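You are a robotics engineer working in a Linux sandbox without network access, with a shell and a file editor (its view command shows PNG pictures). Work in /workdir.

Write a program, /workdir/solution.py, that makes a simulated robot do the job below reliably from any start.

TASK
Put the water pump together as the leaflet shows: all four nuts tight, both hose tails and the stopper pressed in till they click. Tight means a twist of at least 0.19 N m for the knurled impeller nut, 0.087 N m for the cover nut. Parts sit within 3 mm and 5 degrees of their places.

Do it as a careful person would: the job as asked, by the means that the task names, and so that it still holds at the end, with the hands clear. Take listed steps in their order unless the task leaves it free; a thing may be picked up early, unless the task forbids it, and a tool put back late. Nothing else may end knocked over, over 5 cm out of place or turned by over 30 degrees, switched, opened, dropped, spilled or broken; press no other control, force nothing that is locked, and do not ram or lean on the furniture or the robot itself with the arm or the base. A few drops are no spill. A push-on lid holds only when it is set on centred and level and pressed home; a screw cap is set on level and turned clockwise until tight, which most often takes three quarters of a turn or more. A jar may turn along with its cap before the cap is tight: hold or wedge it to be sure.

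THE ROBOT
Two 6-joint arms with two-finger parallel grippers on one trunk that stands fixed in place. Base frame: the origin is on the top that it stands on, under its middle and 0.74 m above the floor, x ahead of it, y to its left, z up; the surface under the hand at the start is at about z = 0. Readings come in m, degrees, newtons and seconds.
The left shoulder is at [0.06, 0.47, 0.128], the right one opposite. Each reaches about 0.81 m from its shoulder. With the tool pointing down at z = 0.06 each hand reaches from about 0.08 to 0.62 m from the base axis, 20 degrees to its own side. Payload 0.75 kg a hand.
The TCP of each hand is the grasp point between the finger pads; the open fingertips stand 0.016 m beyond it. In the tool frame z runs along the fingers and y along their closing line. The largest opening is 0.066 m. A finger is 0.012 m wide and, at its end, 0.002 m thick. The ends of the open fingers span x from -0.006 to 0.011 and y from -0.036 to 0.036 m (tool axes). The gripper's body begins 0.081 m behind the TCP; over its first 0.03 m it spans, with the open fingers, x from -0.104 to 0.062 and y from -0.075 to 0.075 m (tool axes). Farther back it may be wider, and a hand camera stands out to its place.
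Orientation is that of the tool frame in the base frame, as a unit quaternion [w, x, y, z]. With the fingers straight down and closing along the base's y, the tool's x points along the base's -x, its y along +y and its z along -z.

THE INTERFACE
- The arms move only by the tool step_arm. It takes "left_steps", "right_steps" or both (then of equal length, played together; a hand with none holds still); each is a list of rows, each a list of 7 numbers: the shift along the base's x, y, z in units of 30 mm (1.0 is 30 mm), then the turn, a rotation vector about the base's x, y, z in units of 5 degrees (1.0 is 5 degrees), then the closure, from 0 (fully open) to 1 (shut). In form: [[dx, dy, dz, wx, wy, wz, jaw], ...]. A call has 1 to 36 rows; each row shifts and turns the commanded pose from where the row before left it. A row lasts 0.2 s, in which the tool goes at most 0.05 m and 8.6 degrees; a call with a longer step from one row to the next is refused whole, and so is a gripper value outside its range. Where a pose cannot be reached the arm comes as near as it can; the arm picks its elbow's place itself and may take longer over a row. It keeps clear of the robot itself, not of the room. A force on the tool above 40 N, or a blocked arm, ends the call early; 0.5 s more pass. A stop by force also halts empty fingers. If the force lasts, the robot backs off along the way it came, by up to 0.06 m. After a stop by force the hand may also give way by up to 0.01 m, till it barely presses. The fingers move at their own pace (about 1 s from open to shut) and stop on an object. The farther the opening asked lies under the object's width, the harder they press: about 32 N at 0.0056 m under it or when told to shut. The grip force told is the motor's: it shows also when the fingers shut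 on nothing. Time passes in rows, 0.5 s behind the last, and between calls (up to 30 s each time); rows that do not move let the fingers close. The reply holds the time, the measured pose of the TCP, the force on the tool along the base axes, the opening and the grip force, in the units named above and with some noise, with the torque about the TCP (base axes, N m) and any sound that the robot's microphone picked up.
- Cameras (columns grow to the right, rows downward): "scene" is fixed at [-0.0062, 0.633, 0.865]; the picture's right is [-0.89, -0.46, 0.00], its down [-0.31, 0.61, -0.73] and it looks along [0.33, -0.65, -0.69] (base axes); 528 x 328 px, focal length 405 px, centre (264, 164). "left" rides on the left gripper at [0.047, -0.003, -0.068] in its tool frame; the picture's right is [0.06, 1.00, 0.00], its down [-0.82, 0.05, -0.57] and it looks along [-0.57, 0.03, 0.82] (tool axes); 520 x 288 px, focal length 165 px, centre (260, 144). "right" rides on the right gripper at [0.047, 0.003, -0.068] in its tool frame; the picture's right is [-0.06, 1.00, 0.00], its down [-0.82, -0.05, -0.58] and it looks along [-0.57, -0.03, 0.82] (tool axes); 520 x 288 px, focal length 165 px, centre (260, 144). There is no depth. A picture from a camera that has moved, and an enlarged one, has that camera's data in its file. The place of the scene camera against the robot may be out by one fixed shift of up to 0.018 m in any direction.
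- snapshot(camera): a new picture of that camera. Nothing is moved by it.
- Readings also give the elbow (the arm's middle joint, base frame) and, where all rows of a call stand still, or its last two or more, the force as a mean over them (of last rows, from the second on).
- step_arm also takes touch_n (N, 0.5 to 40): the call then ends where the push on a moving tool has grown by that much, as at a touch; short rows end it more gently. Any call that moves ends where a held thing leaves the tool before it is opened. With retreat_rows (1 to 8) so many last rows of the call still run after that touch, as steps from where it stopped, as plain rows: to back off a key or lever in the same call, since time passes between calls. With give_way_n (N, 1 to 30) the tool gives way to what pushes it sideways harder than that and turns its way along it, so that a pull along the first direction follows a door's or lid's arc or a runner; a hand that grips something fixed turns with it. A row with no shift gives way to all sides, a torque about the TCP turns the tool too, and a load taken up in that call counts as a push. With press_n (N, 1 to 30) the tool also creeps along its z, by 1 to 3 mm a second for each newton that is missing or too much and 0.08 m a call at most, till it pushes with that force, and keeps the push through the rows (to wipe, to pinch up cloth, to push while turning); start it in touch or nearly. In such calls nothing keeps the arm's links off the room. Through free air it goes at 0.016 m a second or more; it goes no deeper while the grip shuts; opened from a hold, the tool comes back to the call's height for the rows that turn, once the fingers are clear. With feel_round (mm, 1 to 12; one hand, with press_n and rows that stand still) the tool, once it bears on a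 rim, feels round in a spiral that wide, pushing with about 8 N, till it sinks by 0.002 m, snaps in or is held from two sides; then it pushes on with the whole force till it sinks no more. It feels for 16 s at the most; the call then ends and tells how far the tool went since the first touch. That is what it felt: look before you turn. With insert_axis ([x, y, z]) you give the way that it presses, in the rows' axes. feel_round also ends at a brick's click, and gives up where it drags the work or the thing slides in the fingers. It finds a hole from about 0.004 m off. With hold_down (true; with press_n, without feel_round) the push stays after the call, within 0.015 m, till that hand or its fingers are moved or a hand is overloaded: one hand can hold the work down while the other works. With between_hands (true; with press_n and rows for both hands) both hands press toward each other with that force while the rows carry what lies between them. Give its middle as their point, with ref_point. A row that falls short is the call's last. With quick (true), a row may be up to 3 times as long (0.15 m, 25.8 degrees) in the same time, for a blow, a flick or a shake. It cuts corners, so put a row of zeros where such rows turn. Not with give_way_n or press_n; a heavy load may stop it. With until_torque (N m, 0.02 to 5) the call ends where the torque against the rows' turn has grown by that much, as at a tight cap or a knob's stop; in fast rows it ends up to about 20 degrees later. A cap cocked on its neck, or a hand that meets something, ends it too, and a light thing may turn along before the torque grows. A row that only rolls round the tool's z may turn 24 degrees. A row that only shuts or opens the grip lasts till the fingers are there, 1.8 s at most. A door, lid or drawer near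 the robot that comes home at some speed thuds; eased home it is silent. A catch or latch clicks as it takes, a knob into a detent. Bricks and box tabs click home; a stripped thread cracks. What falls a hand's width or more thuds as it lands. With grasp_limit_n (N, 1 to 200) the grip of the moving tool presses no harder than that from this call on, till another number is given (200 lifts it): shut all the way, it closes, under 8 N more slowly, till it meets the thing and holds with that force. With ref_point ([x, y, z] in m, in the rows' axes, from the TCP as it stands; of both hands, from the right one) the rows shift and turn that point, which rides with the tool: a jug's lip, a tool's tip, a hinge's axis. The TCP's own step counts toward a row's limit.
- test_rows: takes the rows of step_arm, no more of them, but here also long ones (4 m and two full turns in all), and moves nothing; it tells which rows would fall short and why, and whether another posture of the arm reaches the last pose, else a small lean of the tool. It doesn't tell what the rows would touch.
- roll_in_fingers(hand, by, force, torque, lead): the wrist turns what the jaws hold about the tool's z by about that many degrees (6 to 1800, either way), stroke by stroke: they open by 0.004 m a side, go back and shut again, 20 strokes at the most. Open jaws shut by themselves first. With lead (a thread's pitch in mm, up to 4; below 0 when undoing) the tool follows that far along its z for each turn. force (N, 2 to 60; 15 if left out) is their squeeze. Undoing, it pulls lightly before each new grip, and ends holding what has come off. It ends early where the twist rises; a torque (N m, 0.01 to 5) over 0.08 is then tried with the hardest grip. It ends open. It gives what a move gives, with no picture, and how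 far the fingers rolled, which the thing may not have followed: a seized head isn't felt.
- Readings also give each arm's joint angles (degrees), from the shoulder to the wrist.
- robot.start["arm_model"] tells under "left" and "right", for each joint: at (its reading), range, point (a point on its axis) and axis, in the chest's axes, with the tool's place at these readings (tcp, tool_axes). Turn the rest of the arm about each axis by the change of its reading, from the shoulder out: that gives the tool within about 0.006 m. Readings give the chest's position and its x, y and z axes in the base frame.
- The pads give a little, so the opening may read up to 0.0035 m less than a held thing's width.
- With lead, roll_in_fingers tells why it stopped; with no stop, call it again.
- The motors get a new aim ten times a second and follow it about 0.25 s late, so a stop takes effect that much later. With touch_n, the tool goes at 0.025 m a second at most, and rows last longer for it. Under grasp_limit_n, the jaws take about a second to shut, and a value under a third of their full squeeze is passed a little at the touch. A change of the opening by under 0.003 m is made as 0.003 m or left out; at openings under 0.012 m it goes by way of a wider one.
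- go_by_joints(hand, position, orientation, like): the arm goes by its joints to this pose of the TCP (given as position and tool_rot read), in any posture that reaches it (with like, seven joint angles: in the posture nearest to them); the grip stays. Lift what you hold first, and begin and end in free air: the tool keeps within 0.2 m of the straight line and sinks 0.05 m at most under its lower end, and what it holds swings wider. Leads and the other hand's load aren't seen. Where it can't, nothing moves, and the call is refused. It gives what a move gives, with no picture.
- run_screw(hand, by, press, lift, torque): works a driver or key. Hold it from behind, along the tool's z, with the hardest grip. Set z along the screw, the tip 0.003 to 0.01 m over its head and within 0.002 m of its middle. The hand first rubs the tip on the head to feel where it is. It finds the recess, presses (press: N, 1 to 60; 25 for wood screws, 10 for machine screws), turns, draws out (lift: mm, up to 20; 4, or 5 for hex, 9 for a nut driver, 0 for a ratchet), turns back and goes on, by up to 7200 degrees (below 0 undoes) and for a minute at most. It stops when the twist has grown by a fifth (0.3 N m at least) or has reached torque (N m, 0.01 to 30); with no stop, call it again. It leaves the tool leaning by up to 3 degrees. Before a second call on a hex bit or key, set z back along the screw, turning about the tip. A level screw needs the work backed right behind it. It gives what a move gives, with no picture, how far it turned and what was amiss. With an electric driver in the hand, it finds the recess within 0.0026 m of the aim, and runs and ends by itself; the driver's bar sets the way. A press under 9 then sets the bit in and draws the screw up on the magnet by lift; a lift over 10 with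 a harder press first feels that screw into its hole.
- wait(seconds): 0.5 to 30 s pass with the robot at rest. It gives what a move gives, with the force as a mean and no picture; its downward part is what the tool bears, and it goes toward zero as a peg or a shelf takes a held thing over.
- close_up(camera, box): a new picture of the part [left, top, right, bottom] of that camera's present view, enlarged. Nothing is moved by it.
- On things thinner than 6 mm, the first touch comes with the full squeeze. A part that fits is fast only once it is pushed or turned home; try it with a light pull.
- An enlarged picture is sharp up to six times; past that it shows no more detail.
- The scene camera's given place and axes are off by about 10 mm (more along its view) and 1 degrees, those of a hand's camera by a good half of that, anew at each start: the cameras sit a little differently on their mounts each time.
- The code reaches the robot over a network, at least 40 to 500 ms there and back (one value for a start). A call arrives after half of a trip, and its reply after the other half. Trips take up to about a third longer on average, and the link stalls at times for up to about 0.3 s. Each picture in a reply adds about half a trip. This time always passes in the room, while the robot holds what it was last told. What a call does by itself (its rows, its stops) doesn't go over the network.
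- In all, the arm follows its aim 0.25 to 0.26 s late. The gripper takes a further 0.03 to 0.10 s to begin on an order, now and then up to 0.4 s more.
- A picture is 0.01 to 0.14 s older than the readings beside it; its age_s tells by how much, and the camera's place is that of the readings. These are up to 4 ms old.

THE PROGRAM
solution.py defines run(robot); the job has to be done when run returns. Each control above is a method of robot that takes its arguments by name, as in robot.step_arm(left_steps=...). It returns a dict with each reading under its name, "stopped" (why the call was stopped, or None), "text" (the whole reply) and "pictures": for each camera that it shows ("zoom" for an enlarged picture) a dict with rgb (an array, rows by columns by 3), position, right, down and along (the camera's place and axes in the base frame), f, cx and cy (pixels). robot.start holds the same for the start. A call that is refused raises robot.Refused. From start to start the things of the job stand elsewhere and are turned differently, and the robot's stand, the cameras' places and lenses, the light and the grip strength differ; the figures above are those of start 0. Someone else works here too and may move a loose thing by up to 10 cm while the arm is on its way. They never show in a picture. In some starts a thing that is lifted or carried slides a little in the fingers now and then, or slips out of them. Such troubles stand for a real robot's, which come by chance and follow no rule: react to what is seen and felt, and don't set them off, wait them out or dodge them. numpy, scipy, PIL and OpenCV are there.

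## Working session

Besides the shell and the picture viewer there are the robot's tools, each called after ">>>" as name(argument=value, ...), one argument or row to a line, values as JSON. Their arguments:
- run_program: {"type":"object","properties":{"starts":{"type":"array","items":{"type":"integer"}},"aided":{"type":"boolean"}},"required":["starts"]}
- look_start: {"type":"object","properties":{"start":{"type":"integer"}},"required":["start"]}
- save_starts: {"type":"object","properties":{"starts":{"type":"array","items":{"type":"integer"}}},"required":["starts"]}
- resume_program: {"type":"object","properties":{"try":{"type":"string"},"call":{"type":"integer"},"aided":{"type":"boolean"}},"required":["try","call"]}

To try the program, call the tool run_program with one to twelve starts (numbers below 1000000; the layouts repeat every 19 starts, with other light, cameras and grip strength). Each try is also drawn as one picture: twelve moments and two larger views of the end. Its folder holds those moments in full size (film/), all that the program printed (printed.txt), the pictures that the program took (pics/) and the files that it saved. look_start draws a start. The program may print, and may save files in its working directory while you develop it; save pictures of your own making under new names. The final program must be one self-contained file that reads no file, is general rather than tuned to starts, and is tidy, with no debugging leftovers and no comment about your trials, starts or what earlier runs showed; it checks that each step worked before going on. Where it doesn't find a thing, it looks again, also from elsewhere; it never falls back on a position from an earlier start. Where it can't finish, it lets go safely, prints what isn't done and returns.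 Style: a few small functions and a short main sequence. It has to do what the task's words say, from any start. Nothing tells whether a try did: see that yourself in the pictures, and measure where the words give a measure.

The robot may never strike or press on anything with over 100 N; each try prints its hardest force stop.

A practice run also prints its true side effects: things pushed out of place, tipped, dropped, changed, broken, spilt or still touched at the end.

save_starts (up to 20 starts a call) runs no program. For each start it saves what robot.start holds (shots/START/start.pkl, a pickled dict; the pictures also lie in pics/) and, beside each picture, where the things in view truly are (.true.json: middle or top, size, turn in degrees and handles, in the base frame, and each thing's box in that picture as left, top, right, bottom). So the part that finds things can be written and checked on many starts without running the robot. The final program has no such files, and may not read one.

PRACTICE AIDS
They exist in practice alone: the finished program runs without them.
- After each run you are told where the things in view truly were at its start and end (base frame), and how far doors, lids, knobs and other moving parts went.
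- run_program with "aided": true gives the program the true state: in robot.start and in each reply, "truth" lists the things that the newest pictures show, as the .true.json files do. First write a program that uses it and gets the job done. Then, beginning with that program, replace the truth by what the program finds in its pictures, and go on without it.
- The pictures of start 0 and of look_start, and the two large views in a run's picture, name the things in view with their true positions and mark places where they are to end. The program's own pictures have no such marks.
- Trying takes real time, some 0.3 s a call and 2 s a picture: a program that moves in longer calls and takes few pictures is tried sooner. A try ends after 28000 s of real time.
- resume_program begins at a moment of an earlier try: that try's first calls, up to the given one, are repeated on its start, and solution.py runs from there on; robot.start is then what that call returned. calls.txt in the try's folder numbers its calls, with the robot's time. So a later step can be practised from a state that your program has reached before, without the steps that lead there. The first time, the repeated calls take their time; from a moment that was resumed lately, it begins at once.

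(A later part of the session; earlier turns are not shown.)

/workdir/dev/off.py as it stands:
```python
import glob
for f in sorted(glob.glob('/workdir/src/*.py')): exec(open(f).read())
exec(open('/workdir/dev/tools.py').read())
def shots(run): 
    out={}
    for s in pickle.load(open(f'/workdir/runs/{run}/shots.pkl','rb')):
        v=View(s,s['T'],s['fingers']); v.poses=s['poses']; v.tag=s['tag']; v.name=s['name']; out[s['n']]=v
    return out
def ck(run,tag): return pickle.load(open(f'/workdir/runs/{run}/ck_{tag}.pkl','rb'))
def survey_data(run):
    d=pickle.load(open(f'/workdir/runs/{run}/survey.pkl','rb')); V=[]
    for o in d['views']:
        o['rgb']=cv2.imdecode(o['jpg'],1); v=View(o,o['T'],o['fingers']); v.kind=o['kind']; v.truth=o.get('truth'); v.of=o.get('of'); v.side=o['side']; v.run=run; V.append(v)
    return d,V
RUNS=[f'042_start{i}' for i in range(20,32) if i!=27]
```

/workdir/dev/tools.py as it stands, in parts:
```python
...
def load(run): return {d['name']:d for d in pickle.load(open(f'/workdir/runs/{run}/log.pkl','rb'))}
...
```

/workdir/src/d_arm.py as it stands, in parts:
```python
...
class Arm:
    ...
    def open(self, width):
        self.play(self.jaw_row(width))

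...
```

View /workdir/start0/pics/000_scene.png

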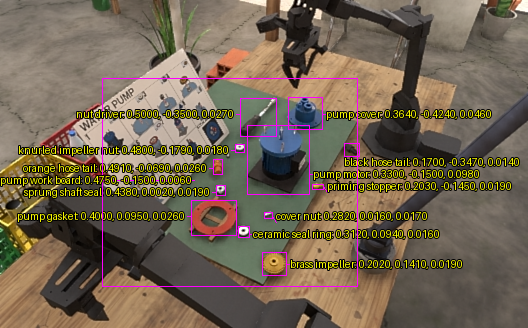

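```bash
cd /workdir && cat dev/tools.py dev/mont.py; python3 -c "
import pickle
T=pickle.load(open('dev/truths.pkl','rb'))
print(type(T), len(T))
k=list(T)[0] if isinstance(T,dict) else 0
for t in T[k]: print({a:b for a,b in t.items() if a not in('box',)})
"; ls runs | tail -30; ls runs/042_start20
```

```text
import pickle, inspect, time, glob, json, os, sys
np.set_printoptions(precision=2,suppress=True,linewidth=170)
def campose(p):
    T=pose(p['position']); T[:3,:3]=Rotation.from_matrix(np.c_[p['right'],p['down'],p['along']]).as_matrix(); return T
def load(run): return {d['name']:d for d in pickle.load(open(f'/workdir/runs/{run}/log.pkl','rb'))}
def pic(d): return list(d['pictures'].values())[0]
def draw(v,items,sc=1,col=(255,0,255)):
    im=cv2.resize(v.rgb,None,fx=sc,fy=sc,interpolation=cv2.INTER_CUBIC)
    for sh,T in items:
        for u in (v.pixels(carry(T,v.match(sh,T,3)[0]))+.5)*sc-.5:
            cv2.circle(im,tuple(np.round(u*4).astype(int).tolist()),3,col,-1,cv2.LINE_AA,2)
    return im
def sheet(ims,cols,path='/tmp/v.png',sc=1):
    ims=[cv2.resize(i,None,fx=sc,fy=sc,interpolation=cv2.INTER_AREA) for i in ims]
    h=max(i.shape[0] for i in ims); w=max(i.shape[1] for i in ims); W=np.zeros((h*((len(ims)+cols-1)//cols),w*cols,3),np.uint8)
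    for k,i in enumerate(ims): W[k//cols*h:k//cols*h+i.shape[0],k%cols*w:k%cols*w+i.shape[1]]=i
    cv2.imwrite(path,W[...,::-1])
def label(im,t):
    im=im.copy(); cv2.putText(im,t,(3,12),cv2.FONT_HERSHEY_SIMPLEX,0.42,(0,0,0),3); cv2.putText(im,t,(3,12),cv2.FONT_HERSHEY_SIMPLEX,0.42,(255,255,0),1); return im
def rp(par): return {k:round(float(v),3) for k,v in par.items()}
def bundle(par,groups,free,reaches=(8,6,4,3,3),sig=3.0):
    """groups: [views, makers(par)->Shape per view, T, spread]; fits shape parameters and group poses"""
    par=dict(par); pri=[g[2] for g in groups]
    for reach in reaches:
        obs=[]
        for g in groups:
            o=[]
            for v,mk in zip(g[0],g[1]):
                sh=mk(par); T=g[2]; pl,px,ac,w=v.match(sh,T,reach); eye=carry(inv(T),v.T[:3,3]); allp=sh.edges(eye)[0]
                if not len(pl): continue
                idx=np.array([np.argmin(((allp-p)**2).sum(1)) for p in pl])
                K=[]
                for k in free:
                    e=mk({**par,k:par[k]+1e-3}).edges(eye)[0]
                    if len(e)!=len(allp): e=2*allp-mk({**par,k:par[k]-1e-3}).edges(eye)[0]
                    K.append(((v.pixels(carry(T,e[idx]))-v.pixels(carry(T,pl)))*ac).sum(1)/1e-3)
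                J=np.stack([((v.pixels(carry(nudge(T,s*1e-2),pl))-v.pixels(carry(T,pl)))*ac).sum(1)/1e-2 for s in np.eye(6)],1)
                r=((px-v.pixels(carry(T,pl)))*ac).sum(1); o.append((np.array(K).T.reshape(len(r),-1),J,r,w/(1+(3*r/reach)**2)))
            obs.append([np.concatenate(z) for z in zip(*o)])
        n=len(free); N=n+6*len(groups); H=np.zeros((N,N)); b=np.zeros(N); H[:n,:n]=np.eye(n)/sig**2
        for i,(K,J,r,w) in enumerate(obs):
            ix=np.r_[np.arange(n),n+6*i+np.arange(6)]; A=np.c_[K,J]; H[np.ix_(ix,ix)]+=A.T@(A*w[:,None]); b[ix]+=A.T@(w*r)
            S=np.asarray(groups[i][3],float)**-2; H[ix[n:],ix[n:]]+=S; b[ix[n:]]+=S*gap(groups[i][2],pri[i])
        x=np.linalg.solve(H,b)
        for k,dx in zip(free,x): par[k]+=dx
        for i,g in enumerate(groups): g[2]=nudge(g[2],x[n+6*i:n+6*i+6])
    return par,[float(np.sqrt((o[3]*o[2]**2).sum()/o[3].sum())) for o in obs]
def toolpose(r,h):
    T=pose(r[h+'_position']); T[:3,:3]=Rotation.from_quat(r[h+'_tool_rot'],scalar_first=True).as_matrix(); return T
import sys
from PIL import Image, ImageDraw
import os
# usage: mont.py cols scale files...
cols=int(sys.argv[1]); sc=float(sys.argv[2]); fs=sys.argv[3:]
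ims=[]
for f in fs:
    rot=f.endswith('@'); f=f.rstrip('@')
    im=Image.open(f).convert('RGB')
    if rot: im=im.rotate(180)
    im=im.resize((int(im.width*sc),int(im.height*sc)),Image.LANCZOS); ImageDraw.Draw(im).text((3,2),os.path.basename(f)[:-4],fill=(255,255,0)); ims.append(im)
w=max(i.width for i in ims)+2; h=max(i.height for i in ims)+2
W=Image.new('RGB',(w*cols,h*((len(ims)+cols-1)//cols)))
for i,im in enumerate(ims): W.paste(im,((i%cols)*w,(i//cols)*h))
W.save('/tmp/v.png'); print(W.size)
<class 'dict'> 19
{'name': 'ceramic seal ring', 'centre': [0.312, 0.094, 0.016], 'size': [0.03, 0.03, 0.009], 'yaw': -84.0, 'tilt': 0, 'foot_top_z': [0.012, 0.021]}
{'name': 'sprung shaft seal', 'centre': [0.438, 0.002, 0.019], 'size': [0.024, 0.024, 0.014], 'yaw': -85.0, 'tilt': 0, 'foot_top_z': [0.012, 0.026]}
{'name': 'brass impeller', 'centre': [0.202, 0.141, 0.019], 'size': [0.057, 0.057, 0.014], 'yaw': 12.0, 'tilt': 0, 'foot_top_z': [0.012, 0.026]}
{'name': 'pump gasket', 'centre': [0.4, 0.095, 0.026], 'size': [0.116, 0.116, 0.003], 'yaw': -90.0, 'tilt': 0, 'foot_top_z': [0.024, 0.027]}
{'name': 'pump cover', 'centre': [0.364, -0.424, 0.046], 'size': [0.116, 0.116, 0.068], 'yaw': -46.0, 'tilt': 0, 'foot_top_z': [0.012, 0.08]}
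{'name': 'inlet strainer', 'centre': [0.369, -0.277, 0.028], 'size': [0.025, 0.025, 0.032], 'yaw': 25.0, 'tilt': 0, 'foot_top_z': [0.012, 0.044]}
{'name': 'knurled impeller nut', 'centre': [0.48, -0.179, 0.018], 'size': [0.026, 0.026, 0.011], 'yaw': 180.0, 'tilt': 0, 'foot_top_z': [0.012, 0.023]}
{'name': 'cover nut', 'centre': [0.282, 0.016, 0.017], 'size': [0.01, 0.012, 0.018], 'yaw': -177.0, 'tilt': 90, 'foot_top_z': [0.012, 0.022]}
{'name': 'cover nut', 'centre': [0.422, -0.238, 0.017], 'size': [0.01, 0.012, 0.018], 'yaw': -177.0, 'tilt': 90, 'foot_top_z': [0.012, 0.022]}
{'name': 'cover nut', 'centre': [0.495, -0.133, 0.017], 'size': [0.01, 0.012, 0.018], 'yaw': -176.0, 'tilt': 90, 'foot_top_z': [0.012, 0.022]}
{'name': 'black hose tail', 'centre': [0.17, -0.347, 0.014], 'size': [0.027, 0.027, 0.05], 'yaw': 62.0, 'tilt': 90, 'foot_top_z': [-0.004, 0.031]}
{'name': 'orange hose tail', 'centre': [0.491, -0.069, 0.026], 'size': [0.027, 0.027, 0.05], 'yaw': 33.0, 'tilt': 90, 'foot_top_z': [0.011, 0.04]}
{'name': 'priming stopper', 'centre': [0.203, -0.145, 0.019], 'size': [0.014, 0.014, 0.03], 'yaw': 133.0, 'tilt': 90, 'foot_top_z': [0.01, 0.027]}
{'name': 'pump motor', 'centre': [0.33, -0.15, 0.098], 'size': [0.14, 0.14, 0.172], 'yaw': -90.0, 'tilt': 0, 'foot_top_z': [0.012, 0.184]}
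{'name': 'pump work board', 'centre': [0.475, -0.15, 0.006], 'size': [0.7, 0.55, 0.012], 'yaw': -90.0, 'tilt': 0, 'foot_top_z': [0.0, 0.012]}
{'name': 'nut driver', 'centre': [0.5, -0.35, 0.027], 'size': [0.229, 0.034, 0.03], 'yaw': -90.0, 'tilt': 0, 'foot_top_z': [0.012, 0.042], 'handles': [[0.5, -0.282, 0.027]]}
026_start0
027_start0
028_start0
029_start0
030_start0
031_start0
031_start19
031_start38
032_start0
033_start0
034_start0
035_start0
036_start0
037_start0
038_start0
039_start0
040_start0
041_start0
042_start20
042_start21
042_start22
042_start23
042_start24
042_start25
042_start26
042_start27
042_start28
042_start29
042_start30
042_start31
calls.txt
film
film.png
pics
printed.txt
solution.py
survey.pkl
```

```bash
cd /workdir && python3 -c "
import pickle
T=pickle.load(open('dev/truths.pkl','rb'))
N=['pump motor','pump cover','pump gasket','brass impeller','knurled impeller nut','black hose tail','orange hose tail','priming stopper','inlet strainer']
print(N)
for k in sorted(T):
    s=''
    for n in N:
        c=[t for t in T[k] if t['name']==n]
        s+=' | '+('%3d %4d %4d %2d'%(c[0]['centre'][0]*1000,c[0]['centre'][1]*1000,c[0]['yaw'],c[0]['tilt']) if c else ' '*16)
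    print('%2d'%k,s)
"; cat dev/evalfind.py; cat runs/042_start20/calls.txt | head -20; wc -l runs/042_start20/calls.txt
```

```text
['pump motor', 'pump cover', 'pump gasket', 'brass impeller', 'knurled impeller nut', 'black hose tail', 'orange hose tail', 'priming stopper', 'inlet strainer']
 0  | 330 -150  -90  0 | 364 -424  -46  0 | 400   95  -90  0 | 202  141   12  0 | 480 -179  180  0 | 170 -347   62 90 | 491  -69   33 90 | 203 -145  133 90 | 369 -277   25  0
 1  | 330   50  -90  0 | 316 -238   69  0 | 400  295  -90  0 | 251  384  -95  0 | 493  328  173  0 | 182   72  170 90 | 429 -250  -68 90 | 211 -313 -107 90 | 341  150   99  0
 2  | 330 -150  -90  0 | 347 -517  116 10 | 400   95  -90  0 | 281  151   -9  0 | 310 -323   33  0 | 189 -343 -150 70 | 360 -314  -94 90 | 185 -132 -155 90 | 176    0  -90 90
 3  | 330   50  -90  0 | 370 -271  177  0 | 400  295  -90  0 | 286  368  -26  0 | 187   62  -95  0 | 208  142   81 90 | 474  113   67 90 | 190 -300  -60 90 | 336  193  -46  0
 4  | 330    0  -90  0 | 367 -337 -117  0 | 400  245  -90  0 | 193  277   17 22 | 298  315  -40  0 | 202 -341  148 90 | 227   28 -175 90 | 204  -75 -119 90 | 247  118  -87  0
 5  | 330   50  -90  0 | 360 -312   91 11 | 400  295  -90  0 | 196  386   71 24 | 200   97  -13  0 | 490  168  157 90 | 448   58  104 90 | 239 -275 -132 90 | 445  104  164  0
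 6  | 280    0  -90  0 | 206 -317  -40  0 | 350  245  -90  0 | 139  113   84 19 | 288  363    3 90 | 129  -74  171 90 | 375  104 -115 90 | 247 -124   23 90 | 177    6  -71  0
 7  | 230    0  -90  0 | 300 -255  -90  0 | 300  245  -90  0 | 131  325   -9  0 | 399  -41  -93  0 | 162 -113  -32 90 | 250 -350  162 90 | 222 -179   92 90 |  75  199  -85 90
 8  | 280    0  -90  0 | 348 -358  108 12 | 350  245  -90  0 | 154  101  118  0 | 239  144  103  0 | 162  -67  -78 90 | 285 -210   93 90 | 418  -59  112 90 | 123   28   95 90
 9  | 330  150  -90  0 | 294 -219   93 10 | 400  395  -90  0 | 220  419   29  0 | 207  181   30  0 | 389  -91 -149 90 | 217 -114  144 90 | 234  133 -122 90 | 461  146   -2  0
10  | 330  -50  -90  0 | 362 -370  -83  0 | 400  195  -90  0 | 278  268  -14  0 | 241  101  -17  0 | 374 -226  158 90 | 220 -284  139 90 | 277 -163 -128 90 | 290  197    8  0
11  | 280    0  -90  0 | 301 -307    0  0 | 350  245  -90  0 | 140  299 -159 19 | 196 -146  -10  0 | 214 -295    1 90 | 243 -190   36 90 | 303 -212  136 90 | 401  114    7  0
12  | 280  -50  -90  0 | 328 -318  -95  0 | 350  195  -90  0 | 141  199  115 20 | 280  312  173 90 | 119   -8 -166 90 |                  | 363 -207  169 90 | 252  150 -150  0
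13  | 280   50  -90  0 | 350 -205  -90  0 | 350  295  -90  0 | 165  320  -18  0 | 440  114  158  0 | 383  -55  -69 90 | 159 -274   49 90 | 156 -218   61 90 | 137  199 -129  0
14  | 280   50  -90  0 | 346 -222   19  0 | 350  295  -90  0 | 140  340  164 20 | 223 -121   97  0 | 403  170  -17 90 | 435   83  -29 90 | 352 -123  134 90 | 212  347   36  0
15  | 330  -50  -90  0 | 302 -336 -112  0 | 400  195  -90  0 | 234  221  -34  0 | 468   74   55  0 | 182 -174  129 76 | 466  -49 -174 90 | 435 -390 -119 90 | 217 -120  -15  0
16  | 330   50  -90  0 | 189 -250   -3 11 | 400  295  -90  0 | 263  405   26 23 | 470   67   40  0 | 431  148 -102 90 | 453 -117 -107 90 | 442  -71   60 90 | 331  432 -174 88
17  | 280    0  -90  0 | 212 -330   68  0 | 350  245  -90  0 | 431  128  172  0 | 160  214  -68  0 | 334 -218  140 90 | 392    7  158 90 | 394 -123  178 90 | 166  -69  -11  0
18  | 280    0  -90  0 | 350 -255  -90  0 | 350  245  -90  0 | 238  321   43  0 | 142  -21  -94 90 | 153 -230  151 90 | 370  106    6 90 | 265 -254 -165 90 | 164 -110   -5  0
exec(open('dev/off.py').read())
exec(open('dev/dbg.py').read().split('class Counted')[0])
class R: start=START0
TN={'ceramic ring':'ceramic seal ring','shaft seal':'sprung shaft seal','impeller':'brass impeller','impeller nut':'knurled impeller nut','gasket':'pump gasket','cover':'pump cover','cover nut 1':'cover nut','black hose tail':'black hose tail','orange hose tail':'orange hose tail','stopper':'priming stopper','strainer':'inlet strainer'}
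def job(r):
    d,V=survey_data(r); b=Bench(R); b.motor.T=d['motor']; b.site=pose(d['motor'][:3,3]*[1,1,0])@spin(bearing(d['motor'][:2,0])); out=[]; tiles=[]
    b.leaflet=(b.site,(0.318,0.13,0.15),(0.1,0.215,0.15))
    for vi,v in enumerate(V):
        if v.kind=='tile':
            t0=time.time(); free=open_ground(b,v); note_board(b,v,free); B=[x for x in blobs(v,free) if angle(v.T[:3,3]-x[1],UP)<55 and suspects(b,v,x)]
            tiles.append((vi,[(x[0],x[1]) for x in B],time.time()-t0))
        if v.kind!='near' or v.of['name']=='nut driver': continue
        c=np.array(v.of['centre']); rad=max(v.of['size'])/2
        if angle(v.T[:3,3]-c,UP)>45 or not v.shows(c+ray(np.arange(0,360,45))*rad).all(): continue
        t0=time.time(); B=[x for x in blobs(v,open_ground(b,v)) if norm((x[1]-c)[:2])<rad+0.008]; v.screens=b.solids()
        if not B: out.append(dict(r=r,vi=vi,of=v.of,res=None)); continue
        res={t.name:recognise(v,t,B[0]) for t in suspects(b,v,B[0]) if t.name in TN}
        out.append(dict(r=r,vi=vi,of=v.of,res=res,area=B[0][0],dt=time.time()-t0))
    truth={(t['name'],tuple(t['centre'])):t for v in V if v.truth for t in v.truth if t['name'] in TN.values() or t['name']=='nut driver'}
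    allb=[(vi,*x) for vi,B,_ in tiles for x in B]; miss=[k for k,t in truth.items() if not any(norm((x[2]-k[1])[:2])<max(t['size'])/2+.01 for x in allb)]
    false=[x for x in allb if not any(norm((x[2]-k[1])[:2])<max(t['size'])/2+.03 for k,t in truth.items())]
    print(r,'board',np.array([np.array(b.board[1])-b.board[2],np.array(b.board[1])+b.board[2]])[:,:2].ravel()*1e3,'blobs',len(allb),'false',len(false),'missed',miss,'t',round(np.mean([t[2] for t in tiles]),2),flush=True)
    return out
if __name__=='__main__':
    cv2.setNumThreads(1)
    from multiprocessing import Pool
    O=sum(Pool(2).map(job,RUNS,1),[]); pickle.dump(O,open('/tmp/O.pkl','wb'))
1 2.0 s step_arm
2 2.8 s go_by_joints
3 4.4 s step_arm
4 4.4 s close_up
5 6.1 s step_arm
6 6.2 s close_up
7 6.6 s close_up
8 9.8 s step_arm
9 10.6 s go_by_joints
10 15.6 s step_arm
11 15.7 s close_up
12 21.1 s step_arm
13 21.2 s close_up
14 29.9 s step_arm
15 32.5 s step_arm
16 32.5 s close_up
17 41.0 s step_arm
18 44.6 s step_arm
19 44.7 s close_up
20 50.7 s step_arm
147 runs/042_start20/calls.txt
```

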